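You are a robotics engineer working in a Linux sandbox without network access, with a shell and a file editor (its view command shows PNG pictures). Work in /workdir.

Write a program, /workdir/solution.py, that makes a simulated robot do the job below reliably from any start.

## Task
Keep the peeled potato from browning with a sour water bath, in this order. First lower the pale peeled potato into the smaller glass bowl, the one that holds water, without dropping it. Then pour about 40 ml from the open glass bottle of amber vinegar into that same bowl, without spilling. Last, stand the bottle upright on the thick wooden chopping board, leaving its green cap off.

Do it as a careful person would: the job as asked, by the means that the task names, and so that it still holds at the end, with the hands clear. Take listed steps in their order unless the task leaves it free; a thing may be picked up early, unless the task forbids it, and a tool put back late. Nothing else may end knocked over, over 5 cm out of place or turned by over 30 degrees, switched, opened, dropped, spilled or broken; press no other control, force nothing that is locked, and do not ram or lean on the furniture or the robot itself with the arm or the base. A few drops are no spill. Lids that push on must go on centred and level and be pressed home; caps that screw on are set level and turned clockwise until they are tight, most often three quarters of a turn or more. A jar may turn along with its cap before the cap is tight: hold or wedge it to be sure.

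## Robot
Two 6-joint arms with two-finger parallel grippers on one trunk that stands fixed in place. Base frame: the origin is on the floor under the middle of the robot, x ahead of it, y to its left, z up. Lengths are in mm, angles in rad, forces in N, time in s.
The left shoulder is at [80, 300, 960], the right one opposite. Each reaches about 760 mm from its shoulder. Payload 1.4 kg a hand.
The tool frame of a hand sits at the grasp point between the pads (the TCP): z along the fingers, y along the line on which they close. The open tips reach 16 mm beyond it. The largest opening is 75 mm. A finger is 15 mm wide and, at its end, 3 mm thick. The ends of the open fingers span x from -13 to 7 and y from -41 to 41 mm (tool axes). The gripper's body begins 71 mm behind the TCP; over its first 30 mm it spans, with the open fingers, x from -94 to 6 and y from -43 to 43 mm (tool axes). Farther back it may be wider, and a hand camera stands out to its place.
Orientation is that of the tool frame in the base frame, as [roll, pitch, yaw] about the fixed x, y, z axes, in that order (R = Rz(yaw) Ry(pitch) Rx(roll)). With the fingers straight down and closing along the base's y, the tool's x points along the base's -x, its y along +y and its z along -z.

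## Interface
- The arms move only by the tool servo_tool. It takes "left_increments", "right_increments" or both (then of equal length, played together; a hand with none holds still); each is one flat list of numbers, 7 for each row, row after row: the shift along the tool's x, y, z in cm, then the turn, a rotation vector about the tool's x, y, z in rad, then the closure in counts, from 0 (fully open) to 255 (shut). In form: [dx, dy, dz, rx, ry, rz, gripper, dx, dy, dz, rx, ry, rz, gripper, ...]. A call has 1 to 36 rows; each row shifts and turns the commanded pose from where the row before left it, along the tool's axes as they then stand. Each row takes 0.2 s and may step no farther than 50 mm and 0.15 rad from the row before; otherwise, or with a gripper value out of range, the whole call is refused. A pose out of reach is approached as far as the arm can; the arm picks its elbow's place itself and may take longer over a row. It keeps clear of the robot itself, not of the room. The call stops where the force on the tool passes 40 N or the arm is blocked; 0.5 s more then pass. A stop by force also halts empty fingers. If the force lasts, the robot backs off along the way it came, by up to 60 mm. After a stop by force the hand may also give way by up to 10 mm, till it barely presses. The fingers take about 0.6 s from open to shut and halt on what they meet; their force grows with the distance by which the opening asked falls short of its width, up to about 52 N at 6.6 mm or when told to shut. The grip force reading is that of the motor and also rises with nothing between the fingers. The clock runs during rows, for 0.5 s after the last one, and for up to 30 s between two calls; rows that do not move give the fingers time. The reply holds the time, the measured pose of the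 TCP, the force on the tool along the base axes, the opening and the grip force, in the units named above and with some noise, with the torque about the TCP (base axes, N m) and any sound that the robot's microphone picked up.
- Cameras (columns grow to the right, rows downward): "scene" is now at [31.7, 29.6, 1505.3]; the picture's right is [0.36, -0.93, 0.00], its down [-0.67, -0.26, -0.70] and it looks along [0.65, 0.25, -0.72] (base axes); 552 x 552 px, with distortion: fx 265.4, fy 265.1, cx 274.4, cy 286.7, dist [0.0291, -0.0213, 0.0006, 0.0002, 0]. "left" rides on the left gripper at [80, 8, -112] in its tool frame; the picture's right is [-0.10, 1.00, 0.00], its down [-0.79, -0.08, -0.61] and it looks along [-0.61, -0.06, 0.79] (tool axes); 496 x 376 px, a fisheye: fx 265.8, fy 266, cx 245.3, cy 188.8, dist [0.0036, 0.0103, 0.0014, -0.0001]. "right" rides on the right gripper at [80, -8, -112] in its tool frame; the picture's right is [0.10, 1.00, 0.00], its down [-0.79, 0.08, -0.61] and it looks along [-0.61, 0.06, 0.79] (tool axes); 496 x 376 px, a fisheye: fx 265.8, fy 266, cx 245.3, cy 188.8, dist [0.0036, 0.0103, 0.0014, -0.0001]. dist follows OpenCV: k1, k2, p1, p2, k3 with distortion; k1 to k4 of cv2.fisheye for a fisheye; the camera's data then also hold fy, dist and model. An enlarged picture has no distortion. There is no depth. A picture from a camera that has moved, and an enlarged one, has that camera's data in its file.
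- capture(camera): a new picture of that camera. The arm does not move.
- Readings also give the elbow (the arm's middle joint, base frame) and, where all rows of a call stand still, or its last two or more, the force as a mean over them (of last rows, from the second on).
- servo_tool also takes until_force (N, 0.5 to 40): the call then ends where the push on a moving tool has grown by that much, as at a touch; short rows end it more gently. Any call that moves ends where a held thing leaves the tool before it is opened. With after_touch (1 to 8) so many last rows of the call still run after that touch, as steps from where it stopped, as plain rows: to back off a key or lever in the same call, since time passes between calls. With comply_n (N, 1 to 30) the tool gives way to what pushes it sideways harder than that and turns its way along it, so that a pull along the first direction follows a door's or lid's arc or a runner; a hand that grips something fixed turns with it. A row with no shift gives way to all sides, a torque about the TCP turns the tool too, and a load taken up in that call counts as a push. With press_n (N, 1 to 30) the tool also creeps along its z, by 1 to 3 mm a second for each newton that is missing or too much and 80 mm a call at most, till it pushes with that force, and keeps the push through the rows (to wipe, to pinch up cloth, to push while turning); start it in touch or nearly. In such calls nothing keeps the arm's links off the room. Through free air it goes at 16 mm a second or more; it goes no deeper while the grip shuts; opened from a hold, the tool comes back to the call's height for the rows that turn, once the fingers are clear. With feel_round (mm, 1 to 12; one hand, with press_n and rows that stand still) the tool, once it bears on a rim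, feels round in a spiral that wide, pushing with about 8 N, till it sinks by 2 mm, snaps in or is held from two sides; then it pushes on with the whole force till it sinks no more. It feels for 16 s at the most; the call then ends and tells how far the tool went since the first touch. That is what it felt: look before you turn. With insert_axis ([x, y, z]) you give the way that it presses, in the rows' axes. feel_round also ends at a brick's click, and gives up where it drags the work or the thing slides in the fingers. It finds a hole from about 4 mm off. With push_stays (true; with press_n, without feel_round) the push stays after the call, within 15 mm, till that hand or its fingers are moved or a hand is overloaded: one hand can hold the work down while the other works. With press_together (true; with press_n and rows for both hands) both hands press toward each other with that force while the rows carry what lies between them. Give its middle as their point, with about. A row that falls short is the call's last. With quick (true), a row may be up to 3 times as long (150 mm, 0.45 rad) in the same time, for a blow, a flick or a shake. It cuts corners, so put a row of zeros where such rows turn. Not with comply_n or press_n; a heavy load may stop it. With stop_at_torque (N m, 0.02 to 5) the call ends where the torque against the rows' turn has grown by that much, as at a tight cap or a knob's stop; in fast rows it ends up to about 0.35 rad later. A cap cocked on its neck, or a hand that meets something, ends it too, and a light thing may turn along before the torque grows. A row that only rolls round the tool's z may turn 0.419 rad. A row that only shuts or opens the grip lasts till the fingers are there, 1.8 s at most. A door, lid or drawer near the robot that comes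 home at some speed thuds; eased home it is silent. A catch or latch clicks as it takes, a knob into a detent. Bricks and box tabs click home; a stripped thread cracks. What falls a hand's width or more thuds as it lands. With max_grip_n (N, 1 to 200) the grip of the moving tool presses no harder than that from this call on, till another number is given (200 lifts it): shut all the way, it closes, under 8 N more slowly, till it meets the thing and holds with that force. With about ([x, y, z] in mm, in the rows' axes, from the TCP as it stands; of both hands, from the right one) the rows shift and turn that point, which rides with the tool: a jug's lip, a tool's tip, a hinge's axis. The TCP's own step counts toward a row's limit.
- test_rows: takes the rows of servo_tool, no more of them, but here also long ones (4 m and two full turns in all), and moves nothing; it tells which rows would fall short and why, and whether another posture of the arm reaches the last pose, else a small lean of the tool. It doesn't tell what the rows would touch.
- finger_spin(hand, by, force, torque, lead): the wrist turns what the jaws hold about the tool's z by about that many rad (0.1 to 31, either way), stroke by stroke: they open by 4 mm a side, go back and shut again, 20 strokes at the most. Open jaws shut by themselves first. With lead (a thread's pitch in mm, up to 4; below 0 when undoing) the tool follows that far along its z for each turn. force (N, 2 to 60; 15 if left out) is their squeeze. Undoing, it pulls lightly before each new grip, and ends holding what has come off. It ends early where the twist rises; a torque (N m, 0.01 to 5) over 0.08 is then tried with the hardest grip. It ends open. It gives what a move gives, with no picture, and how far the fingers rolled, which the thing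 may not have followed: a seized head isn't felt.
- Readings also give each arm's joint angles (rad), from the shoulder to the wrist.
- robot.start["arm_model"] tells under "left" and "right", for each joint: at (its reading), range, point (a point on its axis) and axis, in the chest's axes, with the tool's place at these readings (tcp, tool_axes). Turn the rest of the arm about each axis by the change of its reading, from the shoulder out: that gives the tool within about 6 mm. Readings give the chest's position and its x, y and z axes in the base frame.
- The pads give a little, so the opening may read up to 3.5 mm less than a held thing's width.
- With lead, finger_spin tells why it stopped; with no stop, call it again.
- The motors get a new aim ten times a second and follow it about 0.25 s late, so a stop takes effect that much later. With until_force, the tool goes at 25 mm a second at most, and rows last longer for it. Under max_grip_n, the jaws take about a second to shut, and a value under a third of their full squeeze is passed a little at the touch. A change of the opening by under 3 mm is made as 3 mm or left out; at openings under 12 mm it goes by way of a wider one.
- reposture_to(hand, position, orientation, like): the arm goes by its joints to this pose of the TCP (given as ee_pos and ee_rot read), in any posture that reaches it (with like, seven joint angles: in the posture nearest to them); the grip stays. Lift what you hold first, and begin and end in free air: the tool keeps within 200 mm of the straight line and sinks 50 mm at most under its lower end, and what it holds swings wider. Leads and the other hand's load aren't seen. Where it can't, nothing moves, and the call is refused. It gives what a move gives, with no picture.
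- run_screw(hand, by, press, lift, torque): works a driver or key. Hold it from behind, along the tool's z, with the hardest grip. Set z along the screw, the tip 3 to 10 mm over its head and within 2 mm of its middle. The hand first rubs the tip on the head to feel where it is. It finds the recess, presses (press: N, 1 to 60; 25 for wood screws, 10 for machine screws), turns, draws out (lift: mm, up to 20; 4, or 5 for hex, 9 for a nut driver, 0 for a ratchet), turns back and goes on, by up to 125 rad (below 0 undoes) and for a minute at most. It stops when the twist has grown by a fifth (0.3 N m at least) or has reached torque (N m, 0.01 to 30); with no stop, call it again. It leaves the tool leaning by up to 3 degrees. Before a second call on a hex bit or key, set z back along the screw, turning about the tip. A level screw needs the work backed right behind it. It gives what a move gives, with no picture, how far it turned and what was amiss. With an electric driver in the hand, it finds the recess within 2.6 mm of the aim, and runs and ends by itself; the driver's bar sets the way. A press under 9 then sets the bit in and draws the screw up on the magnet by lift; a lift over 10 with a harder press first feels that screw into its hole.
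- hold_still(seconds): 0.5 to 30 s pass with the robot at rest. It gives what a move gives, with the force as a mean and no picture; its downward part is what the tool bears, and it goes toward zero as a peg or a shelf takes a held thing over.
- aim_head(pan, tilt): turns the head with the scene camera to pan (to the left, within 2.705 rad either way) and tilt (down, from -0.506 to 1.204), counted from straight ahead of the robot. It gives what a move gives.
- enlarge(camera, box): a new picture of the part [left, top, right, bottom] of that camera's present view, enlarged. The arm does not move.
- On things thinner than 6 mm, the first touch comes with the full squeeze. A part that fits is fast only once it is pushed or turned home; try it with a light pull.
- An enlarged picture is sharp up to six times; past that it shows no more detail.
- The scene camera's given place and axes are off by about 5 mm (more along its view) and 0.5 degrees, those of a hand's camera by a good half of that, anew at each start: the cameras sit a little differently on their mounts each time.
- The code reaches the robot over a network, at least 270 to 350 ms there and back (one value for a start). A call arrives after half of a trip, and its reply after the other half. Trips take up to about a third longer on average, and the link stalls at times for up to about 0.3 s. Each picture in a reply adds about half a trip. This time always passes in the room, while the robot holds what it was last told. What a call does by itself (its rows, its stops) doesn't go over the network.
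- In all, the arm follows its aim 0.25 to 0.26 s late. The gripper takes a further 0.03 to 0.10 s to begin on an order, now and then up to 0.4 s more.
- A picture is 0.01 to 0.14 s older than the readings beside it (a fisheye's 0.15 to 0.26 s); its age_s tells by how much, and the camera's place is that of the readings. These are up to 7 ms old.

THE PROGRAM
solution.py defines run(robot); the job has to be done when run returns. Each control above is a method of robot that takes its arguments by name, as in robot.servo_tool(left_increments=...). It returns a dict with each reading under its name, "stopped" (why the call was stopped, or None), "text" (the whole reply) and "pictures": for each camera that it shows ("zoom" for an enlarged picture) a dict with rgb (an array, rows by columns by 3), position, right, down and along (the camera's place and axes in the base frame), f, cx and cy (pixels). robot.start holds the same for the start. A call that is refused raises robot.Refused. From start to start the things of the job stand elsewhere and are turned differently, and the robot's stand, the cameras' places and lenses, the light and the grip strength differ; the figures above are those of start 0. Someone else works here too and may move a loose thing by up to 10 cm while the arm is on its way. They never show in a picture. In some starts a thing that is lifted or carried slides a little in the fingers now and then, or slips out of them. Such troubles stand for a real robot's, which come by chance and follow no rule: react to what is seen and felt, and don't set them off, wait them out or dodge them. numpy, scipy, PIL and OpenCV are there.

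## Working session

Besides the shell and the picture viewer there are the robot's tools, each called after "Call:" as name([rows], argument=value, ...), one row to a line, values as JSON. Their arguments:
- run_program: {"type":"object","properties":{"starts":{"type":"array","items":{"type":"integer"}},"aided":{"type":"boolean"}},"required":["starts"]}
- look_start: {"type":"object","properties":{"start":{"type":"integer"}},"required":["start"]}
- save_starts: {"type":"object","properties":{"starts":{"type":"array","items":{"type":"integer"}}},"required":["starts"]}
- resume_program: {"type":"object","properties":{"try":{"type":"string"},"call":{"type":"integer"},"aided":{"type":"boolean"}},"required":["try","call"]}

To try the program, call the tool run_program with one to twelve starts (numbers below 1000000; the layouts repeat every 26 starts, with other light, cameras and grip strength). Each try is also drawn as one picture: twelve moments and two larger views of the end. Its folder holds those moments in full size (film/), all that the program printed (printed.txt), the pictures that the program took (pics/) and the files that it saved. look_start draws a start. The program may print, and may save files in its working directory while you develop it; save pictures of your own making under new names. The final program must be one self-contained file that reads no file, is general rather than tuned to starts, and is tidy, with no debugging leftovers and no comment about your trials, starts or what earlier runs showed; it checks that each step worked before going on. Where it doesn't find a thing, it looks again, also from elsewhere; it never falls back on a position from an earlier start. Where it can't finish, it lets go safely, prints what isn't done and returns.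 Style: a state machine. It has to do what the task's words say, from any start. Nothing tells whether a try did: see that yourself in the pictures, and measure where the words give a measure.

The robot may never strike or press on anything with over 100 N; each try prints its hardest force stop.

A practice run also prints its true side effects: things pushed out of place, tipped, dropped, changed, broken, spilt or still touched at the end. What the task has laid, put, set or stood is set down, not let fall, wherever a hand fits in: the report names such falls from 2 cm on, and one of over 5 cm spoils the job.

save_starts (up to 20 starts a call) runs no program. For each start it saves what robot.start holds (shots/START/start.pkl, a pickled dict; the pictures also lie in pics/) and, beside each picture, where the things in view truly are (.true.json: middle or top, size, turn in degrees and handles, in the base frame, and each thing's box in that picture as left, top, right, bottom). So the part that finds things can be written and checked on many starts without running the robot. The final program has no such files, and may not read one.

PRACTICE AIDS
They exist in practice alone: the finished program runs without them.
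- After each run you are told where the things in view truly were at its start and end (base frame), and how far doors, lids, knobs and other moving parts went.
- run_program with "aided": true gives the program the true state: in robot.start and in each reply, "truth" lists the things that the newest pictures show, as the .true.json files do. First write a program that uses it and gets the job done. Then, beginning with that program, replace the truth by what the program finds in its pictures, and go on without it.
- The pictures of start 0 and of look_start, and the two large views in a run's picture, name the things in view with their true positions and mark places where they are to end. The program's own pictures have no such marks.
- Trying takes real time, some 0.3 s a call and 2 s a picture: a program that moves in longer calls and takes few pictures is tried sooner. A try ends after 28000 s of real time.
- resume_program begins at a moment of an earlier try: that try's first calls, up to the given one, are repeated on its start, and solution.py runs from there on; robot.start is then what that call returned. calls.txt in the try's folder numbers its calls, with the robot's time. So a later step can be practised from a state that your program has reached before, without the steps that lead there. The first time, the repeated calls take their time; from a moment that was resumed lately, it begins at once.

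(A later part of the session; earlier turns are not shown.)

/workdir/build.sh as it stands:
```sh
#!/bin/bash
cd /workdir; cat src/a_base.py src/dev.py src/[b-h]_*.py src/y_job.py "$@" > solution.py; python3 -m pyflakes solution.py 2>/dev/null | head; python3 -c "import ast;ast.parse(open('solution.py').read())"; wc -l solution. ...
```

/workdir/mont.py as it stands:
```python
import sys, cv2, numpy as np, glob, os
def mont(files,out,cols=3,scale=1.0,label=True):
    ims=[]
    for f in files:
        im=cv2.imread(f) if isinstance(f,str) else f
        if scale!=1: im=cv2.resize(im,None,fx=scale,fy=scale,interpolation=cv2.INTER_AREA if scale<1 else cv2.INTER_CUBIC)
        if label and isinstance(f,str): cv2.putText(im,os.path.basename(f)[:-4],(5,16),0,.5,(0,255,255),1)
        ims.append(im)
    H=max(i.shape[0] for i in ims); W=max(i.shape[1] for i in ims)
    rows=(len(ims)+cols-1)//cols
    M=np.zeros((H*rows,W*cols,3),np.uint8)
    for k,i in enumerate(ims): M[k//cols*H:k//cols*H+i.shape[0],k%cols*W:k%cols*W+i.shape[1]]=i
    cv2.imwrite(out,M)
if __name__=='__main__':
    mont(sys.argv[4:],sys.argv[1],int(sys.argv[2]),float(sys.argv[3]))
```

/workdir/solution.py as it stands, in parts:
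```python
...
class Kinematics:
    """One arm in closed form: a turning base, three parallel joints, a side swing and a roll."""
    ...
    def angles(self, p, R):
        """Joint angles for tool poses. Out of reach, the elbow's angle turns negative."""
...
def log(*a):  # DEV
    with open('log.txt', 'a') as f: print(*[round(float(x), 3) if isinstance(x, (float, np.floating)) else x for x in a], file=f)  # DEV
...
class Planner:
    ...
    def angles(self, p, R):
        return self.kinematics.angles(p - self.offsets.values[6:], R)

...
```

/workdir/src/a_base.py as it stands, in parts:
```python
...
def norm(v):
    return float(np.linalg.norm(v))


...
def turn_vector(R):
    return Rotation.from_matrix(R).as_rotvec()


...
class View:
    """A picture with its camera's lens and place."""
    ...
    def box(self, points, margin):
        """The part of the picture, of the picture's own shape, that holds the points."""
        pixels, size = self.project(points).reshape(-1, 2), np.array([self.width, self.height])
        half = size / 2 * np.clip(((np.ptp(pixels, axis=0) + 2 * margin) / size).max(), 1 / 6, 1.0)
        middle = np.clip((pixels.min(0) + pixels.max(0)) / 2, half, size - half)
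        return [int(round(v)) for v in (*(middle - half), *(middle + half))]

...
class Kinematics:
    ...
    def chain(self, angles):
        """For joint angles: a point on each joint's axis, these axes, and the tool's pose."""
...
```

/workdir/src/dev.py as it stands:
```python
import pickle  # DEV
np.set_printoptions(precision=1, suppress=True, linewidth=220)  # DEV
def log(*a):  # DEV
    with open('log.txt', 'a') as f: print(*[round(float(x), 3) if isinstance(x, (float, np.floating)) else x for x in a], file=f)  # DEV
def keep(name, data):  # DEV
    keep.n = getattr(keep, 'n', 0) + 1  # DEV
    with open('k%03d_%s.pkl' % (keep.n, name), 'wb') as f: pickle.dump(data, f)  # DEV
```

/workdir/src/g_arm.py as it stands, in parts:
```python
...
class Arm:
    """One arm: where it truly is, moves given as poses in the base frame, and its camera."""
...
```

```bash
cd /workdir; cat > t22.py <<'E'
from t11 import *
import sys
for run in sys.argv[1:]:
    J=np.loadtxt(f'runs/{run}/joints.txt'); print('==',run)
    K={1:Arm(Rb,'left',None).kinematics,-1:Arm(Rb,'right',None).kinematics}
    rows=[]
    for i,r in enumerate(J):
        k=K[int(r[0])]; t,q,c=r[3:9],r[9:15],r[15:21]
        (pq,Rq),(pc,Rc)=k.chain(q)[2],k.chain(c)[2]
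        rows.append((i,r[0],r[1],r[2],norm(pc-pq),norm(turn_vector(Rq.T@Rc)),*(c-q),*(pq)))
    rows=np.array(rows)
    np.set_printoptions(precision=3,suppress=True,linewidth=200)
    for r in rows[np.argsort(-rows[:,4])[:5]]: print(int(r[0]),r[1],int(r[2]),r[3],'d %.1f a %.3f'%(r[4],r[5]),r[6:12],r[12:].round())
E
python3 t22.py 012_start2 013_start0 013_start1 013_start7 013_start10 013_start19; ls runs/013_start19; python3 -c "
from t11 import *
k=Arm(Rb,'left',None).kinematics; np.set_printoptions(precision=3); print(k.low,k.high,k.lengths,k.offset,k.base)"
```

```text
== 012_start2
43 1.0 10 6.7 d 84.4 a 0.228 [-0.002 -0.08  -0.022 -0.126  0.017  0.003] [ 516. -120. 1047.]
53 1.0 7 6.7 d 79.3 a 0.227 [ 0.008 -0.064 -0.045 -0.129  0.007  0.032] [ 589.  376. 1096.]
59 1.0 7 6.7 d 77.8 a 0.223 [ 0.007 -0.054 -0.055 -0.125  0.014  0.03 ] [ 587.  375. 1098.]
66 1.0 7 6.7 d 76.2 a 0.221 [ 0.004 -0.059 -0.043 -0.129  0.016  0.031] [ 589.  376. 1097.]
49 1.0 13 6.7 d 75.4 a 0.230 [-0.003 -0.057 -0.032 -0.153  0.031  0.041] [ 588.  376. 1098.]
== 013_start0
43 1.0 7 6.7 d 78.9 a 0.232 [ 0.008 -0.056 -0.051 -0.13   0.004  0.026] [ 531.  422. 1112.]
37 1.0 7 6.7 d 78.8 a 0.231 [ 0.008 -0.054 -0.054 -0.128  0.004  0.023] [ 531.  422. 1112.]
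49 1.0 8 6.7 d 78.4 a 0.228 [ 0.006 -0.056 -0.052 -0.126  0.008  0.025] [ 531.  422. 1112.]
55 1.0 8 6.7 d 76.1 a 0.223 [ 0.006 -0.053 -0.05  -0.124  0.008  0.025] [ 531.  422. 1114.]
45 1.0 13 6.7 d 73.9 a 0.231 [-0.002 -0.056 -0.028 -0.154  0.022  0.04 ] [ 532.  422. 1115.]
== 013_start1
30 -1.0 10 6.7 d 79.3 a 0.219 [ 0.004 -0.065 -0.037 -0.116 -0.004 -0.   ] [ 602. -149. 1076.]
55 1.0 7 6.7 d 77.0 a 0.213 [ 0.005 -0.062 -0.053 -0.113  0.019  0.033] [ 600.  327. 1088.]
46 1.0 10 6.7 d 75.4 a 0.222 [-0.003 -0.066 -0.024 -0.132  0.01   0.004] [ 425. -123. 1049.]
61 1.0 7 6.7 d 74.9 a 0.216 [ 0.005 -0.06  -0.045 -0.125  0.019  0.032] [ 600.  327. 1090.]
67 1.0 8 6.7 d 73.0 a 0.204 [ 0.006 -0.056 -0.053 -0.106  0.014  0.028] [ 600.  327. 1092.]
== 013_start7
81 1.0 6 6.7 d 123.6 a 0.376 [ 0.001 -0.082 -0.057 -0.237  0.002 -0.003] [ 416. -115. 1016.]
82 1.0 6 6.7 d 118.0 a 0.352 [ 0.003 -0.08  -0.056 -0.216  0.004 -0.006] [ 417. -118. 1021.]
80 1.0 6 6.7 d 117.6 a 0.345 [ 0.    -0.079 -0.063 -0.203  0.005 -0.003] [ 419. -118. 1021.]
79 1.0 6 6.7 d 115.1 a 0.335 [ 0.001 -0.077 -0.064 -0.194  0.007 -0.003] [ 418. -120. 1024.]
78 1.0 6 6.7 d 111.4 a 0.328 [-0.    -0.071 -0.063 -0.194  0.008 -0.005] [ 419. -119. 1027.]
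== 013_start10
60 1.0 7 6.7 d 80.6 a 0.234 [ 0.007 -0.067 -0.041 -0.132  0.009  0.018] [ 590.  372. 1118.]
26 -1.0 2 6.7 d 79.5 a 0.413 [ 0.015 -0.115  0.138 -0.434 -0.008 -0.041] [ 432. -107. 1077.]
30 -1.0 2 6.7 d 78.7 a 0.409 [ 0.012 -0.058  0.109 -0.458 -0.007 -0.043] [ 435. -105. 1053.]
66 1.0 7 6.7 d 78.7 a 0.220 [ 0.01  -0.065 -0.047 -0.114  0.001  0.017] [ 590.  371. 1120.]
28 -1.0 2 6.7 d 77.7 a 0.407 [ 0.01  -0.064  0.113 -0.454 -0.004 -0.039] [ 430. -107. 1052.]
== 013_start19
46 1.0 2 6.7 d 132.6 a 0.379 [ 0.002 -0.098 -0.064 -0.218 -0.003 -0.006] [ 423. -119. 1037.]
49 1.0 6 6.7 d 121.3 a 0.368 [ 0.009 -0.082 -0.054 -0.232 -0.005 -0.005] [ 414. -115. 1020.]
45 1.0 6 6.7 d 119.0 a 0.355 [ 0.002 -0.075 -0.064 -0.217 -0.001 -0.006] [ 417. -113. 1022.]
48 1.0 6 6.7 d 115.4 a 0.341 [ 0.005 -0.075 -0.062 -0.204 -0.003 -0.003] [ 417. -115. 1025.]
44 1.0 6 6.7 d 112.8 a 0.332 [ 0.003 -0.072 -0.063 -0.197 -0.001 -0.006] [ 418. -115. 1028.]
calls.txt
film
film.png
joints.txt
k001_head.pkl
k002_zoom.pkl
k003_zoom.pkl
k004_zoom.pkl
k005_left.pkl
k006_left.pkl
k007_left.pkl
k008_left.pkl
k009_zoom.pkl
k010_left.pkl
k011_left.pkl
k012_head.pkl
k013_zoom.pkl
k014_zoom.pkl
k015_zoom.pkl
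k016_right.pkl
k017_left.pkl
k018_left.pkl
k019_left.pkl
k020_left.pkl
log.txt
pics
printed.txt
solution.py
[-3.019 -1.536  0.25  -1.297 -1.536 -2.06 ] [2.583 2.059 2.814 1.775 1.536 2.059] [264.027 252.209  73.947] 20.00021759914803 [ 60.1 300.  960. ]
```

```bash
cd /workdir; cat > t23.py <<'E'
from t11 import *
import sys
run=sys.argv[1]; a,b=int(sys.argv[2]),int(sys.argv[3])
J=np.loadtxt(f'runs/{run}/joints.txt'); print('==',run)
K={1:Arm(Rb,'left',None).kinematics,-1:Arm(Rb,'right',None).kinematics}
np.set_printoptions(precision=3,suppress=True,linewidth=220)
for i,r in list(enumerate(J))[a:b]:
    k=K[int(r[0])]; t,q,c=r[3:9],r[9:15],r[15:21]
    (pq,Rq),(pc,Rc)=k.chain(q)[2],k.chain(c)[2]
    print(i,int(r[0]),int(r[1]),r[2],'d %.0f a %.2f'%(norm(pc-pq),norm(turn_vector(Rq.T@Rc))),'q',q,'c-q',c-q,'trim',r[27:33][1:4],pq.round().astype(int))
E
python3 t23.py 013_start7 6 16;python3 t23.py 013_start7 69 78; python3 t23.py 013_start10 22 26; python3 t23.py 013_start19 40 44;  python3 t23.py 013_start3 2 10
```

```text
== 013_start7
6 1 7 0.0 d 3 a 0.01 q [-0.191  0.271  1.396  1.27  -0.339 -1.867] c-q [ 0.     0.008 -0.    -0.001  0.001  0.   ] trim [0. 0. 0.] [433 131 981]
7 1 8 1.4 d 4 a 0.01 q [-0.192  0.27   1.397  1.267 -0.34  -1.868] c-q [ 0.     0.003 -0.007 -0.006 -0.011  0.001] trim [0. 0. 0.] [433 131 981]
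8 1 9 1.4 d 8 a 0.03 q [-0.18   0.243  1.031  1.57  -0.357 -1.855] c-q [ 0.005  0.003 -0.018 -0.005 -0.024 -0.001] trim [0. 0. 0.] [ 436  132 1088]
9 1 30 1.4 d 11 a 0.04 q [-0.197  0.571  0.513  1.253 -0.096  0.888] c-q [ 0.002  0.003 -0.018 -0.02   0.007  0.015] trim [0. 0. 0.] [ 594  212 1112]
10 1 10 1.4 d 5 a 0.01 q [-0.197  0.874  0.263  1.531 -0.1    0.892] c-q [ 0.005  0.013 -0.013  0.013 -0.001  0.005] trim [0. 0. 0.] [ 591  212 1007]
11 1 2 1.4 d 9 a 0.02 q [-0.197  0.874  0.264  1.539 -0.1    0.892] c-q [ 0.008  0.02  -0.014  0.019 -0.002  0.004] trim [ 0.007 -0.05   0.013] [ 589  213 1005]
12 1 2 1.4 d 12 a 0.04 q [-0.192  0.88   0.257  1.545 -0.105  0.894] c-q [ 0.006  0.022 -0.007  0.022  0.001  0.001] trim [ 0.014 -0.1    0.022] [ 589  214 1005]
13 1 2 1.4 d 12 a 0.04 q [-0.192  0.877  0.273  1.535 -0.101  0.893] c-q [ 0.007  0.029 -0.023  0.037 -0.002  0.   ] trim [ 0.018 -0.146  0.028] [ 589  215 1002]
14 1 2 1.4 d 15 a 0.06 q [-0.192  0.878  0.276  1.536 -0.101  0.893] c-q [ 0.007  0.033 -0.026  0.047 -0.003 -0.001] trim [ 0.024 -0.202  0.039] [ 589  215 1000]
15 1 9 1.4 d 24 a 0.07 q [-0.191  0.592  0.334  1.292 -0.093  0.892] c-q [ 0.003 -0.014 -0.033 -0.02   0.     0.006] trim [ 0.024 -0.202  0.039] [ 600  215 1162]
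== 013_start7
69 1 7 0.0 d 3 a 0.00 q [-0.867  0.353  1.473  0.114  0.004  0.055] c-q [ 0.002  0.012 -0.015  0.008 -0.002 -0.001] trim [-0.005 -0.005  0.005] [ 427 -128 1016]
70 1 8 6.7 d 71 a 0.21 q [-0.867  0.352  1.468  0.114  0.006  0.055] c-q [ 0.002 -0.033 -0.048 -0.13  -0.003 -0.001] trim [-0.005 -0.005  0.005] [ 428 -128 1019]
71 1 10 6.7 d 76 a 0.22 q [-0.865  0.198  1.432  0.306  0.     0.056] c-q [ 0.    -0.063 -0.033 -0.127  0.002 -0.001] trim [-0.005 -0.005  0.005] [ 407 -104 1077]
72 1 8 6.7 d 77 a 0.23 q [-0.862 -0.056  1.355  0.644 -0.004  0.056] c-q [-0.002 -0.05  -0.062 -0.119  0.006 -0.001] trim [-0.005 -0.005  0.005] [ 358  -45 1163]
73 1 23 6.7 d 72 a 0.22 q [ 0.167  0.242  1.05   0.664 -0.15   0.121] c-q [ 0.006 -0.035 -0.056 -0.131 -0.018  0.005] trim [-0.005 -0.005  0.005] [ 587  369 1155]
74 1 9 6.7 d 31 a 0.11 q [ 0.116  0.521  0.515  1.576 -0.071  0.2  ] c-q [-0.004 -0.021 -0.053 -0.038 -0.005  0.006] trim [-0.005 -0.005  0.005] [ 510  349 1088]
75 -1 30 0.0 d 4 a 0.01 q [ 0.706  0.385  1.251  0.083  0.579 -1.   ] c-q [ 0.004  0.012 -0.008 -0.004  0.002 -0.008] trim [ 0.    -0.001 -0.007] [ 477  134 1130]
76 -1 29 0.0 d 7 a 0.01 q [-0.72  -0.036  1.29   1.572  0.049 -0.147] c-q [ 0.01   0.007  0.017 -0.013 -0.005  0.012] trim [ 0.    -0.001 -0.007] [ 274 -486 1060]
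77 1 6 6.7 d 110 a 0.32 q [-0.869  0.334  1.365  0.343  0.012  0.049] c-q [ 0.    -0.063 -0.073 -0.185  0.004 -0.002] trim [0. 0. 0.] [ 419 -118 1029]
== 013_start10
22 -1 2 0.0 d 10 a 0.02 q [ 0.299  1.038  0.305  0.552 -0.006 -0.017] c-q [ 0.002  0.016 -0.009  0.016 -0.007  0.005] trim [ 0.003 -0.003  0.005] [ 736  -94 1033]
23 -1 7 0.0 d 10 a 0.03 q [ 0.301  1.05   0.287  0.553 -0.013 -0.015] c-q [0.    0.004 0.009 0.015 0.    0.003] trim [ 0.003 -0.003  0.005] [ 738  -93 1032]
24 -1 20 6.7 d 76 a 0.39 q [ 0.473 -0.134  1.7    0.5    0.01   0.008] c-q [ 0.013 -0.144  0.148 -0.397 -0.009 -0.023] trim [ 0.003 -0.003  0.005] [ 440 -103 1070]
25 -1 2 6.7 d 78 a 0.41 q [ 0.477 -0.217  1.817  0.373  0.003  0.004] c-q [ 0.014 -0.123  0.143 -0.425 -0.008 -0.035] trim [-0.059  0.108 -0.15 ] [ 432 -107 1076]
== 013_start19
40 1 2 6.7 d 104 a 0.30 q [-0.837  0.308  1.369  0.291 -0.067  0.002] c-q [ 0.002 -0.067 -0.057 -0.178 -0.004 -0.009] trim [-0.012 -0.008 -0.019] [ 423 -120 1051]
41 1 6 6.7 d 104 a 0.30 q [-0.841  0.315  1.387  0.305 -0.07   0.001] c-q [ 0.005 -0.062 -0.066 -0.173  0.    -0.006] trim [0. 0. 0.] [ 419 -118 1037]
42 1 2 6.7 d 113 a 0.32 q [-0.84   0.314  1.372  0.289 -0.067 -0.003] c-q [ 0.006 -0.077 -0.065 -0.176 -0.004 -0.002] trim [-0.016 -0.014 -0.019] [ 422 -121 1047]
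43 1 6 6.7 d 105 a 0.31 q [-0.838  0.316  1.383  0.32  -0.073  0.004] c-q [ 0.002 -0.062 -0.062 -0.187  0.002 -0.008] trim [0. 0. 0.] [ 419 -116 1036]
== 013_start3
2 1 10 0.0 d 1 a 0.00 q [-0.107 -0.048  1.159  1.593  0.083 -0.187] c-q [-0.004 -0.    -0.001 -0.001  0.005 -0.002] trim [0. 0. 0.] [ 355  274 1100]
3 1 18 0.0 d 7 a 0.02 q [-0.217  0.623  0.522  1.553 -0.625  1.218] c-q [-0.006  0.022 -0.018  0.014 -0.01   0.007] trim [0. 0. 0.] [ 525  132 1062]
4 1 5 0.0 d 20 a 0.09 q [-0.251  0.803  0.347  1.594 -0.61   1.182] c-q [-0.006  0.016 -0.043  0.114  0.006 -0.003] trim [0. 0. 0.] [ 544  112 1024]
5 1 2 0.0 d 44 a 0.20 q [-0.253  0.805  0.294  1.583 -0.607  1.182] c-q [-0.005  0.018 -0.012  0.191  0.004 -0.001] trim [ 0.004 -0.023  0.066] [ 552  109 1041]
6 1 2 0.0 d 40 a 0.17 q [-0.254  0.815  0.309  1.595 -0.607  1.18 ] c-q [-0.004  0.011 -0.019  0.182  0.004  0.002] trim [ 0.006 -0.014  0.139] [ 548  110 1030]
7 1 2 0.0 d 41 a 0.18 q [-0.255  0.811  0.307  1.591 -0.607  1.179] c-q [-0.004  0.012 -0.017  0.186  0.004  0.007] trim [ 0.003 -0.015  0.204] [ 549  109 1033]
8 1 2 0.0 d 50 a 0.22 q [-0.255  0.817  0.282  1.573 -0.607  1.185] c-q [-0.003  0.005  0.009  0.204  0.003  0.004] trim [ 0.003 -0.013  0.272] [ 556  108 1039]
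9 1 6 0.0 d 22 a 0.05 q [-0.242  0.733  0.384  1.627 -0.609  1.205] c-q [ 0.025 -0.108  0.127 -0.056 -0.025  0.02 ] trim [0. 0. 0.] [ 530  121 1045]
```

```bash
cd /workdir; python3 t23.py 013_start19 34 40 | cut -c1-200; cp solution.py dbg/sol_keep.py; cat > src/x3.py <<'E'


def run(robot):
    S=pickle.load(open('/workdir/shots/0/start.pkl','rb'))
    K=Kinematics(S['arm_model']['left'],np.array(S['chest position']))
    J=np.loadtxt('/workdir/runs/013_start19/joints.txt')
    r=[x for x in J if x[2]==6.7][0]
    cmd=list(K.chain(r[15:21])[2])
    np.set_printoptions(precision=3,suppress=True,linewidth=220)
    def rep(tag,o):
        p=np.array(o['left_ee_pos']); R=Rotation.from_euler('xyz',o['left_ee_rot']).as_matrix()
        extra=[l for l in o['text'].split('\n') if not l.startswith(('left_','right_','chest','head','time_s','left joints','right joints'))]
        log(tag,'t',o['time_s'],p,'d',(cmd[0]-p).round(),norm(cmd[0]-p),'a',norm(turn_vector(R.T@cmd[1])),K.angles(*cmd)-K.angles(p,R),o['left_contact_force'],o['left_moment'],o['stopped'],extra)
        return p,R
    def mv(dp,n=1):
        row=[*(cmd[1].T@np.array(dp,float)/10/n),0,0,0,255]
        o=robot.servo_tool(left_increments=[float(x) for x in row]*n); cmd[0]=cmd[0]+dp
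        pr=rep(str(dp),o)
        if o['stopped']:
            cmd[0],cmd[1]=pr
            rep('still',robot.hold_still(seconds=1.5))
        return o['stopped']
    rep('begin',robot.start)
    for k in range(12):
        if mv([0,0,10]): break
    for k in range(6):
        mv([0,0,0])
    for k in range(6):
        mv([0,0,25],3)
E
./build.sh src/x3.py
```

```text
== 013_start19
34 1 8 0.0 d 6 a 0.02 q [-0.68   0.973  0.449  0.52   0.229 -0.126] c-q [ 0.003  0.021 -0.029  0.022 -0.006  0.007] trim [ 0.002 -0.003 -0.   ] [ 619 -111 1019]
35 1 7 0.0 d 6 a 0.02 q [-0.679  0.977  0.44   0.525  0.229 -0.126] c-q [ 0.002  0.016 -0.019  0.017 -0.006  0.006] trim [ 0.002 -0.003 -0.   ] [ 620 -110 1020]
36 1 8 6.7 d 74 a 0.20 q [-0.679  0.974  0.438  0.514  0.231 -0.121] c-q [ 0.002 -0.036 -0.055 -0.106 -0.    -0.   ] trim [ 0.002 -0.003 -0.   ] [ 621 -111 1025]
37 1 10 6.7 d 100 a 0.29 q [-0.843  0.328  1.349  0.309 -0.069 -0.009] c-q [ 0.005 -0.095 -0.02  -0.177 -0.007  0.013] trim [0. 0. 0.] [ 422 -124 1046]
38 1 2 6.7 d 103 a 0.30 q [-0.839  0.307  1.359  0.289 -0.076 -0.002] c-q [ 0.004 -0.098 -0.021 -0.178 -0.001  0.011] trim [-0.024  0.008 -0.021] [ 423 -123 1057]
39 1 6 6.7 d 96 a 0.28 q [-0.837  0.308  1.377  0.305 -0.069  0.005] c-q [ 0.002 -0.055 -0.056 -0.172 -0.002 -0.009] trim [0. 0. 0.] [ 421 -117 1045]
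1689 solution.py
```

Call:
resume_program(try="013_start19", call=58)

```text
start 19: the program ran to its end; ended at 133 s after 16 calls; force stops 0; side effects: vinegar is still touched; picture: runs/014_start19/film.png
truly, at the start (base frame, mm): peeled potato middle [618.0, 74.0, 983.0], turned -172.0 degrees; glass water bowl middle [590.0, 218.0, 1003.0], turned 90.0 degrees; vinegar bottle middle [610.0, -109.0, 1038.0], turned 17.0 degrees; chopping board middle [590.0, 228.0, 940.0], turned 90.0 degrees; woven placemat middle [609.0, -202.0, 921.0], its own corners [[849.0, -398.0, 921.0], [849.0, -8.0, 921.0], [369.0, -8.0, 921.0], [372.0, -394.0, 921.0]], 100% lying open; lid middle [649.0, -180.0, 929.0], turned 90.0 degrees; potato middle [575.0, 607.0, 997.0], turned 33.0 degrees; potato middle [602.0, 555.0, 1008.0], turned -175.0 degrees; potato middle [577.0, 670.0, 976.0], turned 84.0 degrees; saucepan lid middle [492.0, -652.0, 1035.0], turned -70.0 degrees; saucepan middle [520.0, -730.0, 969.0], turned -70.0 degrees; woven placemat middle [609.0, 664.0, 921.0], its own corners [[849.0, 469.0, 921.0], [849.0, 859.0, 921.0], [369.0, 859.0, 921.0], [369.0, 469.0, 921.0]], 100% lying open; large glass bowl middle [642.0, 634.0, 979.0], turned 90.0 degrees
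truly, at the end (base frame, mm): peeled potato middle [588.0, 220.0, 988.0], turned -153.0 degrees; glass water bowl middle [590.0, 218.0, 1003.0], turned 90.0 degrees; vinegar bottle middle [605.0, -105.0, 1038.0], turned 18.0 degrees; chopping board middle [590.0, 228.0, 940.0], turned 90.0 degrees; lid middle [649.0, -180.0, 929.0], turned 90.0 degrees; woven placemat middle [609.0, -202.0, 921.0], its own corners [[849.0, -397.0, 921.0], [849.0, -7.0, 921.0], [369.0, -8.0, 921.0], [371.0, -395.0, 921.0]], 100% lying open; saucepan lid middle [492.0, -652.0, 1035.0], turned -70.0 degrees; saucepan middle [520.0, -730.0, 969.0], turned -70.0 degrees
```

```bash
cd /workdir; cut -c1-330 runs/014_start19/log.txt
```

```text
begin t 113.5 [ 621.5 -110.4 1024.6] d [ 8. -5. 73.] 74.086 a 0.197 [ 0.002 -0.037 -0.053 -0.107  0.002  0.   ] [3.3, -1.7, -6.1] [-0.16, -0.16, 0.0] None []
[0, 0, 10] t 114.5 [ 621.2 -109.9 1025.9] d [ 9. -6. 82.] 82.78 a 0.221 [ 0.001 -0.04  -0.065 -0.116  0.001 -0.   ] [-12.8, 9.9, -11.0] [-0.17, -0.21, 0.05] None []
[0, 0, 10] t 115.7 [ 621.7 -111.3 1040. ] d [ 8. -4. 78.] 78.574 a 0.213 [ 0.003 -0.014 -0.108 -0.092  0.001  0.   ] [-5.9, 5.1, -8.2] [-0.15, -0.18, -0.05] None []
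[0, 0, 10] t 117.2 [ 621.1 -110.8 1024.7] d [  9.  -5. 103.] 103.811 a 0.251 [ 0.003 -0.007 -0.191 -0.053  0.     0.001] [1.9, -1.3, 0.9] [0.03, 0.04, -0.01] stopped in row 1 (left hand): the arm was blocked; the commanded pose is now the measured one ['left hand out of reach, approached as far as the arm can: row 1 (row 1: the 
still t 119.6 [ 620.6 -110.2 1019. ] d [ 0. -1.  6.] 5.753 a 0.014 [-0.    -0.004 -0.005 -0.005 -0.001  0.001] [-2.0, 1.8, -2.7] [-0.07, -0.08, 0.02] None ['stops so far: 1']
[0, 0, 0] t 120.7 [ 620.6 -110.2 1019. ] d [ 0. -1.  6.] 5.753 a 0.014 [-0.    -0.004 -0.005 -0.005 -0.001  0.001] [-2.5, 1.4, -1.0] [-0.07, -0.09, -0.02] None ['stops so far: 1']
[0, 0, 0] t 121.8 [ 620.6 -110.2 1019. ] d [ 0. -1.  6.] 5.753 a 0.014 [-0.    -0.004 -0.005 -0.005 -0.001  0.001] [-1.6, 1.5, -1.0] [-0.08, -0.08, 0.02] None ['stops so far: 1']
[0, 0, 0] t 122.8 [ 620.6 -110.2 1019. ] d [ 0. -1.  6.] 5.753 a 0.014 [-0.    -0.004 -0.005 -0.005 -0.001  0.001] [-2.3, 1.6, -1.0] [-0.07, -0.08, 0.02] None ['stops so far: 1']
[0, 0, 0] t 124.0 [ 620.6 -110.3 1019. ] d [ 0. -0.  6.] 5.744 a 0.014 [ 0.    -0.005 -0.002 -0.006 -0.001  0.001] [-1.3, 1.7, -2.2] [-0.09, -0.09, 0.02] None ['stops so far: 1']
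[0, 0, 0] t 125.0 [ 620.6 -110.3 1019. ] d [ 0. -0.  6.] 5.744 a 0.014 [ 0.    -0.005 -0.002 -0.006 -0.001  0.001] [-1.9, 2.0, -1.2] [-0.1, -0.08, 0.03] None ['stops so far: 1']
[0, 0, 0] t 126.1 [ 620.6 -110.3 1019. ] d [ 0. -0.  6.] 5.744 a 0.014 [ 0.    -0.005 -0.002 -0.006 -0.001  0.001] [-1.2, 0.9, -1.4] [-0.05, -0.06, 0.0] None ['stops so far: 1']
[0, 0, 25] t 127.2 [ 620.3 -110.  1020.3] d [ 1. -1. 29.] 29.422 a 0.019 [-0.     0.03  -0.156  0.107 -0.001  0.   ] [4.9, -2.6, -0.3] [0.0, -0.05, 0.03] None ['left hand out of reach, approached as far as the arm can: row 1 (row 1: the arm is stretched; short by 5.0 mm and 0.0 rad)', 'stops so far: 1']
[0, 0, 25] t 128.3 [ 620.4 -109.8 1020.3] d [ 1. -1. 54.] 54.414 a 0.019 [-0.     0.033 -0.249  0.197 -0.     0.   ] [4.8, -4.4, 0.3] [0.01, 0.01, 0.02] None ['left hand out of reach, approached as far as the arm can: row 1 (row 1: the arm is stretched; short by 6.0 mm and 0.0 rad)', 'stops so far: 1']
[0, 0, 25] t 129.6 [ 617.8 -108.  1019.3] d [ 3. -3. 80.] 80.516 a 0.032 [-0.     0.063 -0.384  0.289  0.    -0.   ] [-6.8, 6.2, -3.9] [-0.15, -0.24, 0.03] None ['left hand out of reach, approached as far as the arm can: row 1 (row 1: the arm is stretched; short by 6.0 mm and 0.0 rad)', 'stops so far: 1']
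[0, 0, 25] t 130.7 [ 618.3 -107.8 1020.8] d [  3.  -3. 104.] 103.981 a 0.032 [-0.001  0.049 -0.43   0.348  0.001  0.   ] [4.1, -3.0, -0.8] [0.01, -0.06, 0.06] None ['left hand out of reach, approached as far as the arm can: row 1 (row 1: the arm is stretched; short by 6.0 mm and 0.0 rad)', 'stops so far: 1']
[0, 0, 25] t 131.7 [ 617.8 -108.1 1021.1] d [  3.  -3. 129.] 128.671 a 0.032 [-0.     0.073 -0.553  0.448  0.     0.001] [5.1, -4.9, -2.2] [-0.04, -0.06, 0.05] None ['left hand out of reach, approached as far as the arm can: row 1 (row 1: the arm is stretched; short by 6.0 mm and 0.0 rad)', 'stops so far: 1']
[0, 0, 25] t 132.8 [ 617.5 -107.7 1020.9] d [  4.  -3. 154.] 153.873 a 0.033 [-0.     0.113 -0.706  0.56   0.     0.   ] [4.9, -3.1, -1.5] [-0.04, -0.11, 0.01] None ['left hand out of reach, approached as far as the arm can: row 1 (row 1: the arm is stretched; short by 6.0 mm and 0.0 rad)', 'stops so far: 1']
```

```bash
cd /workdir; grep -n "short by" runs/014_start19/log.txt | head -1 | cut -c280-; grep -E "^[0-9]+ 2(4[0-9]|5[0-9]|6[0-2])\.[0-9] s" runs/013_start7/calls.txt; grep -E "^[0-9]+ (2[0-9]|3[0-9])\.[0-9] s" runs/013_start3/calls.txt; grep -E "^[0-9]+ (9[0-9])\.[0-9] s" runs/013_start10/calls.txt; cat > src/x3.py <<'E'


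def run(robot):
    o=robot.start
    log(list(o.keys()))
    log(o['text'])
E
./build.sh src/x3.py
```

```text
 approached as far as the arm can: row 1 (row 1: the arm is stretched; short by 7.0 mm and 0.0 rad)', 'stops so far: 1', 'stopped in row 1 (left hand): the arm was blocked; the commanded pose is now the measured one']
117 240.2 s enlarge
118 243.3 s servo_tool
119 251.3 s servo_tool
120 251.6 s enlarge
121 252.9 s enlarge
122 257.1 s servo_tool
123 258.9 s hold_still
124 260.2 s hold_still
10 20.3 s servo_tool
11 20.6 s capture
12 22.9 s servo_tool
13 24.2 s servo_tool
14 25.4 s servo_tool
15 26.7 s servo_tool
16 27.9 s servo_tool
17 29.7 s hold_still
18 31.1 s hold_still
19 32.8 s servo_tool
20 34.4 s servo_tool
21 37.5 s servo_tool
44 90.4 s servo_tool
45 93.4 s servo_tool
46 95.3 s hold_still
47 96.6 s hold_still
1666 solution.py
```

Call:
resume_program(try="013_start19", call=59)

```text
start 19: the program ran to its end; ended at 117 s after 0 calls; force stops 0; side effects: vinegar is still touched; picture: runs/015_start19/film.png
truly, at the start (base frame, mm): peeled potato middle [618.0, 74.0, 983.0], turned -172.0 degrees; glass water bowl middle [590.0, 218.0, 1003.0], turned 90.0 degrees; vinegar bottle middle [610.0, -109.0, 1038.0], turned 17.0 degrees; chopping board middle [590.0, 228.0, 940.0], turned 90.0 degrees; woven placemat middle [609.0, -202.0, 921.0], its own corners [[849.0, -398.0, 921.0], [849.0, -8.0, 921.0], [369.0, -8.0, 921.0], [372.0, -394.0, 921.0]], 100% lying open; lid middle [649.0, -180.0, 929.0], turned 90.0 degrees; potato middle [575.0, 607.0, 997.0], turned 33.0 degrees; potato middle [602.0, 555.0, 1008.0], turned -175.0 degrees; potato middle [577.0, 670.0, 976.0], turned 84.0 degrees; saucepan lid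 middle [492.0, -652.0, 1035.0], turned -70.0 degrees; saucepan middle [520.0, -730.0, 969.0], turned -70.0 degrees; woven placemat middle [609.0, 664.0, 921.0], its own corners [[849.0, 469.0, 921.0], [849.0, 859.0, 921.0], [369.0, 859.0, 921.0], [369.0, 469.0, 921.0]], 100% lying open; large glass bowl middle [642.0, 634.0, 979.0], turned 90.0 degrees
truly, at the end (base frame, mm): glass water bowl middle [590.0, 218.0, 1003.0], turned 90.0 degrees; vinegar bottle middle [570.0, -91.0, 1039.0], turned 17.0 degrees; chopping board middle [590.0, 228.0, 940.0], turned 90.0 degrees; lid middle [649.0, -180.0, 929.0], turned 90.0 degrees; woven placemat middle [609.0, -202.0, 921.0], its own corners [[849.0, -398.0, 921.0], [849.0, -8.0, 921.0], [369.0, -8.0, 921.0], [371.0, -395.0, 921.0]], 100% lying open; saucepan lid middle [492.0, -652.0, 1035.0], turned -70.0 degrees; saucepan middle [520.0, -730.0, 969.0], turned -70.0 degrees
```

```bash
cd /workdir; grep -v -E '^(right|chest|head)' runs/015_start19/log.txt
```

```text
['stopped', 'text', 'time_s', 'left_ee_pos', 'left_ee_rot', 'left_contact_force', 'left_moment', 'left_gripper_width', 'left_finger_force', 'left_joint angles', 'left_elbow', 'right_ee_pos', 'right_ee_rot', 'right_contact_force', 'right_moment', 'right_gripper_width', 'right_finger_force', 'right_joint angles', 'right_elbow', "left joints allow a turn about the tool's z of", 'chest position', 'chest axes', 'head pan, tilt', 'stops so far', 'stopped in row 11 (left hand)', 'pictures', 'arm_model']
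time_s: 117.0
left_ee_pos: [575.4, -91.5, 1019.5]
left_ee_rot: [3.128, 1.038, 2.693]
left_contact_force: [1.2, 0.3, -4.5]
left_moment: [-0.02, -0.03, -0.03]
left_gripper_width: 63.6
left_finger_force: 53.7
left_joint angles: [0.7, 0.853, 0.0, 0.77, 0.497, 1.799, 0.129]
left_elbow: [228.0, 159.0, 1132.9]
left joints allow a turn about the tool's z of: [2.094, -1.92]
stops so far: 1
stopped in row 11 (left hand): the arm was blocked; the commanded pose is now the measured one
```

Call:
resume_program(try="013_start7", call=122)

```text
start 7: the program ran to its end; ended at 257 s after 0 calls; force stops 0; side effects: vinegar tipped; vinegar is still touched; water bowl is still touched; picture: runs/016_start7/film.png
truly, at the start (base frame, mm): peeled potato middle [434.0, 141.0, 983.0], turned -84.0 degrees; glass water bowl middle [590.0, 218.0, 1003.0], turned 90.0 degrees; vinegar bottle middle [652.0, -89.0, 1038.0], turned -59.0 degrees; chopping board middle [590.0, 228.0, 940.0], turned 90.0 degrees; woven placemat middle [609.0, -202.0, 921.0], its own corners [[849.0, -398.0, 921.0], [849.0, -8.0, 921.0], [369.0, -9.0, 921.0], [370.0, -395.0, 921.0]], 100% lying open; lid middle [649.0, -180.0, 929.0], turned 90.0 degrees; potato middle [575.0, 607.0, 997.0], turned 33.0 degrees; potato middle [602.0, 555.0, 1008.0], turned -175.0 degrees; potato middle [577.0, 670.0, 976.0], turned 84.0 degrees; saucepan lid middle [492.0, -652.0, 1035.0], turned -70.0 degrees; saucepan middle [520.0, -730.0, 969.0], turned -70.0 degrees; woven placemat middle [609.0, 664.0, 921.0], its own corners [[849.0, 469.0, 921.0], [849.0, 859.0, 921.0], [369.0, 859.0, 921.0], [369.0, 469.0, 921.0]], 100% lying open; large glass bowl middle [642.0, 634.0, 979.0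], turned 90.0 degrees
truly, at the end (base frame, mm): peeled potato middle [579.0, 210.0, 990.0], turned -3.0 degrees; glass water bowl middle [590.0, 218.0, 1003.0], turned 90.0 degrees; vinegar bottle middle [575.0, 347.0, 1074.0], turned -1.0 degrees; chopping board middle [590.0, 228.0, 940.0], turned 90.0 degrees; potato middle [602.0, 555.0, 1008.0], turned -175.0 degrees; potato middle [675.0, 566.0, 992.0], turned 46.0 degrees; potato middle [575.0, 607.0, 997.0], turned 33.0 degrees; large glass bowl middle [642.0, 634.0, 979.0], turned 90.0 degrees; potato middle [653.0, 656.0, 1003.0], turned -178.0 degrees; potato middle [689.0, 639.0, 954.0], turned 95.0 degrees; potato middle [577.0, 670.0, 976.0], turned 84.0 degrees; woven placemat middle [609.0, 664.0, 921.0], its own corners [[849.0, 469.0, 921.0], [849.0, 859.0, 921.0], [369.0, 859.0, 921.0], [369.0, 469.0, 921.0]], 100% lying open; potato middle [648.0, 706.0, 976.0], turned -172.0 degrees; potato middle [622.0, 723.0, 1022.0], turned -175.0 degrees; lid middle [649.0, -180.0, 929.0], turned 90.0 degrees; woven placemat middle [609.0, -202.0, 921.0], its own corners [[849.0, -398.0, 921.0], [849.0, -8.0, 921.0], [369.0, -8.0, 921.0], [370.0, -396.0, 921.0]], 100% lying open
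```

Call:
resume_program(try="013_start3", call=20)

```text
start 3: the program ran to its end; ended at 35 s after 0 calls; force stops 0; side effects: none; picture: runs/017_start3/film.png
truly, at the start (base frame, mm): peeled potato middle [523.0, 99.0, 983.0], turned -89.0 degrees; glass water bowl middle [540.0, 268.0, 1003.0], turned 90.0 degrees; vinegar bottle middle [676.0, -74.0, 1038.0], turned 145.0 degrees; chopping board middle [540.0, 278.0, 940.0], turned 90.0 degrees; saucepan lid middle [442.0, -602.0, 1035.0], turned -70.0 degrees; saucepan middle [470.0, -680.0, 969.0], turned -70.0 degrees; potato middle [552.0, 605.0, 1008.0], turned -175.0 degrees; potato middle [525.0, 657.0, 997.0], turned 33.0 degrees; potato middle [625.0, 616.0, 992.0], turned 46.0 degrees
truly, at the end (base frame, mm): peeled potato middle [529.0, 94.0, 983.0], turned -102.0 degrees; glass water bowl middle [540.0, 268.0, 1003.0], turned 90.0 degrees; vinegar bottle middle [676.0, -74.0, 1038.0], turned 145.0 degrees; chopping board middle [540.0, 278.0, 940.0], turned 90.0 degrees; saucepan lid middle [442.0, -602.0, 1035.0], turned -70.0 degrees; saucepan middle [470.0, -680.0, 969.0], turned -70.0 degrees; lid middle [599.0, -130.0, 929.0], turned 90.0 degrees; woven placemat middle [559.0, -153.0, 921.0], its own corners [[799.0, -347.0, 921.0], [799.0, 42.0, 921.0], [319.0, 42.0, 921.0], [319.0, -347.0, 921.0]], 100% lying open
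```

Call:
resume_program(try="013_start3", call=13)

```text
start 3: the program ran to its end; ended at 24 s after 0 calls; force stops 0; side effects: none; picture: runs/018_start3/film.png
truly, at the start (base frame, mm): peeled potato middle [523.0, 99.0, 983.0], turned -89.0 degrees; glass water bowl middle [540.0, 268.0, 1003.0], turned 90.0 degrees; vinegar bottle middle [676.0, -74.0, 1038.0], turned 145.0 degrees; chopping board middle [540.0, 278.0, 940.0], turned 90.0 degrees; saucepan lid middle [442.0, -602.0, 1035.0], turned -70.0 degrees; saucepan middle [470.0, -680.0, 969.0], turned -70.0 degrees; potato middle [552.0, 605.0, 1008.0], turned -175.0 degrees; potato middle [525.0, 657.0, 997.0], turned 33.0 degrees; potato middle [625.0, 616.0, 992.0], turned 46.0 degrees
truly, at the end (base frame, mm): peeled potato middle [529.0, 97.0, 983.0], turned -94.0 degrees; glass water bowl middle [540.0, 268.0, 1003.0], turned 90.0 degrees; vinegar bottle middle [676.0, -74.0, 1038.0], turned 145.0 degrees; chopping board middle [540.0, 278.0, 940.0], turned 90.0 degrees; saucepan lid middle [442.0, -602.0, 1035.0], turned -70.0 degrees; saucepan middle [470.0, -680.0, 969.0], turned -70.0 degrees; lid middle [599.0, -130.0, 929.0], turned 90.0 degrees; woven placemat middle [559.0, -153.0, 921.0], its own corners [[799.0, -347.0, 921.0], [799.0, 42.0, 921.0], [319.0, 42.0, 921.0], [319.0, -347.0, 921.0]], 100% lying open
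```

```bash
cd /workdir; for r in 016_start7 017_start3 018_start3; do echo == $r; grep -v -E "^(right|chest|head|\['stop)" runs/$r/log.txt; done; python3 -c "
import pickle,numpy as np
S=pickle.load(open('shots/0/start.pkl','rb')); m=S['arm_model']['left']; print(m['range'],m['at'])"; ls runs/018_start3/film runs/013_start3/film
```

```text
== 016_start7
time_s: 257.1
left_ee_pos: [575.1, 371.5, 1063.8]
left_ee_rot: [2.059, 0.426, 2.15]
left_contact_force: [0.5, 0.6, -3.3]
left_moment: [-0.11, 0.06, 0.05]
left_gripper_width: 64.8
left_finger_force: 59.2
left_joint angles: [0.038, 0.23, 0.0, 1.7, 0.115, 1.932, -0.916]
left_elbow: [140.1, 297.0, 1217.1]
left joints allow a turn about the tool's z of: [1.047, -2.967]
stops so far: 1
stopped in row 13 (left hand): the arm was blocked; the commanded pose is now the measured one
== 017_start3
time_s: 34.4
left_ee_pos: [528.0, 140.7, 1065.5]
left_ee_rot: [2.909, 0.684, 1.569]
left_contact_force: [6.8, -2.2, -0.3]
left_moment: [-0.23, -0.86, -0.03]
left_gripper_width: 74.9
left_finger_force: 0.1
left_joint angles: [0.209, 0.684, 0.0, 0.625, 1.396, 0.983, -1.147]
left_elbow: [242.9, 261.1, 1163.8]
left hand out of reach, approached as far as the arm can: row 3 (row 3: joint 4 at its end (1 is at the shoulder); short by 33.0 mm and 0.087 rad)
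left joints allow a turn about the tool's z of: [0.873, 0.0]
== 018_start3
time_s: 24.2
left_ee_pos: [551.9, 109.1, 1040.3]
left_ee_rot: [2.855, 0.697, 1.456]
left_contact_force: [-10.4, 0.7, -9.5]
left_moment: [-0.37, -1.27, -0.02]
left_gripper_width: 74.9
left_finger_force: 0.1
left_joint angles: [0.253, 0.805, 0.0, 0.538, 1.34, 0.965, -1.182]
left_elbow: [262.9, 247.1, 1142.8]
left joints allow a turn about the tool's z of: [0.873, 0.0]
[[-2.58309, 3.01942], [-1.53589, 2.05949], [0.0, 0.0], [0.03491, 3.05433], [-1.53589, 1.53589], [0.03491, 3.10669], [-2.05949, 2.05949]] [0.00314, 0.08395, 0.0, 1.52524, 1.53135, 1.57656, -0.00506]
runs/013_start3/film:
00_0s.png
01_15s.png
02_31s.png
03_55s.png
04_73s.png
05_91s.png
06_113s.png
07_133s.png
08_159s.png
09_194s.png
10_234s.png
11_266s.png

runs/018_start3/film:
00_0s.png
01_0s.png
02_5s.png
03_5s.png
04_5s.png
05_11s.png
06_11s.png
07_20s.png
08_20s.png
09_20s.png
10_24s.png
11_24s.png
```

View /workdir/runs/018_start3/film.png

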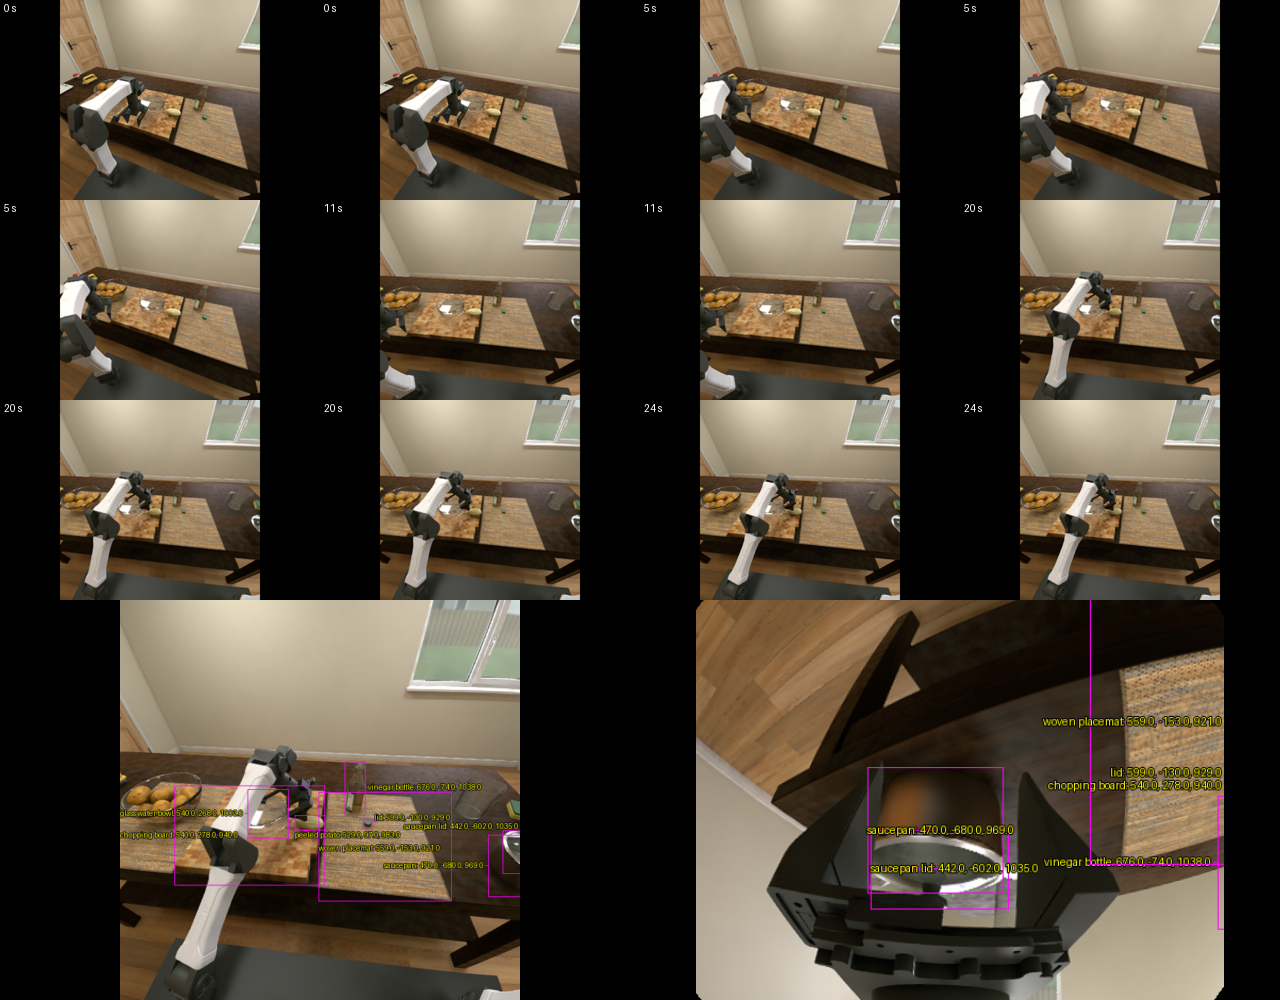

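```bash
cd /workdir; cat > src/x3.py <<'E'


def run(robot):
    v=View(robot.capture(camera='scene')['pictures']['scene'])
    p=np.array(robot.start['left_ee_pos'])
    robot.enlarge(camera='scene',box=v.box(np.array([p+[-80,150,170],p+[60,-30,-60],p+[-100,200,-60]]),4))
    robot.capture(camera='left')
E
./build.sh src/x3.py
```

```text
1667 solution.py
```

Call:
resume_program(try="013_start3", call=13)

```text
start 3: the program ran to its end; ended at 26 s after 3 calls; force stops 0; side effects: none; picture: runs/019_start3/film.png
truly, at the start (base frame, mm): peeled potato middle [523.0, 99.0, 983.0], turned -89.0 degrees; glass water bowl middle [540.0, 268.0, 1003.0], turned 90.0 degrees; vinegar bottle middle [676.0, -74.0, 1038.0], turned 145.0 degrees; chopping board middle [540.0, 278.0, 940.0], turned 90.0 degrees; saucepan lid middle [442.0, -602.0, 1035.0], turned -70.0 degrees; saucepan middle [470.0, -680.0, 969.0], turned -70.0 degrees; potato middle [552.0, 605.0, 1008.0], turned -175.0 degrees; potato middle [525.0, 657.0, 997.0], turned 33.0 degrees; potato middle [625.0, 616.0, 992.0], turned 46.0 degrees
truly, at the end (base frame, mm): peeled potato middle [529.0, 97.0, 983.0], turned -94.0 degrees; glass water bowl middle [540.0, 268.0, 1003.0], turned 90.0 degrees; vinegar bottle middle [676.0, -74.0, 1038.0], turned 145.0 degrees; chopping board middle [540.0, 278.0, 940.0], turned 90.0 degrees; saucepan lid middle [442.0, -602.0, 1035.0], turned -70.0 degrees; saucepan middle [470.0, -680.0, 969.0], turned -70.0 degrees; lid middle [599.0, -130.0, 929.0], turned 90.0 degrees; woven placemat middle [559.0, -153.0, 921.0], its own corners [[799.0, -347.0, 921.0], [799.0, 42.0, 921.0], [319.0, 42.0, 921.0], [319.0, -347.0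, 921.0]], 100% lying open
```

```bash
cd /workdir; ls runs/019_start3/pics | tail -8; python3 mont.py dbg/a.png 2 1.3 $(ls runs/019_start3/pics/*.png | tail -2); grep -m3 plan runs/013_start3/log.txt; grep -m4 locate runs/013_start3/log.txt
```

```text
019_scene.json
019_scene.png
020_zoom.json
020_zoom.png
021_left.json
021_left.png
plan [353.0, 274.26, 1101.3, 0.09, 0.45, -0.01] -5.686
plan [0.89, 0.0, -0.65, 0.02, -1.21, 0.26] 1.688
plan [357.5, 266.29, 1104.26, 0.01, 0.4, -0.05] -5.962
locate 142 132 0.195 [-4.5  0.5  1.3] [ 0.8  4.9 -1.4]
locate 158 149 0.17 [-0.3  1.   1.2] [-0.1  0.2 -0.1]
locate 97 79 0.357 [ 1.4  1.3 -1.7] [0.9 0.3 0.1]
locate 96 75 0.381 [-1.5 -0.7  1.3] [ 0.4 -0.4 -0.2]
```

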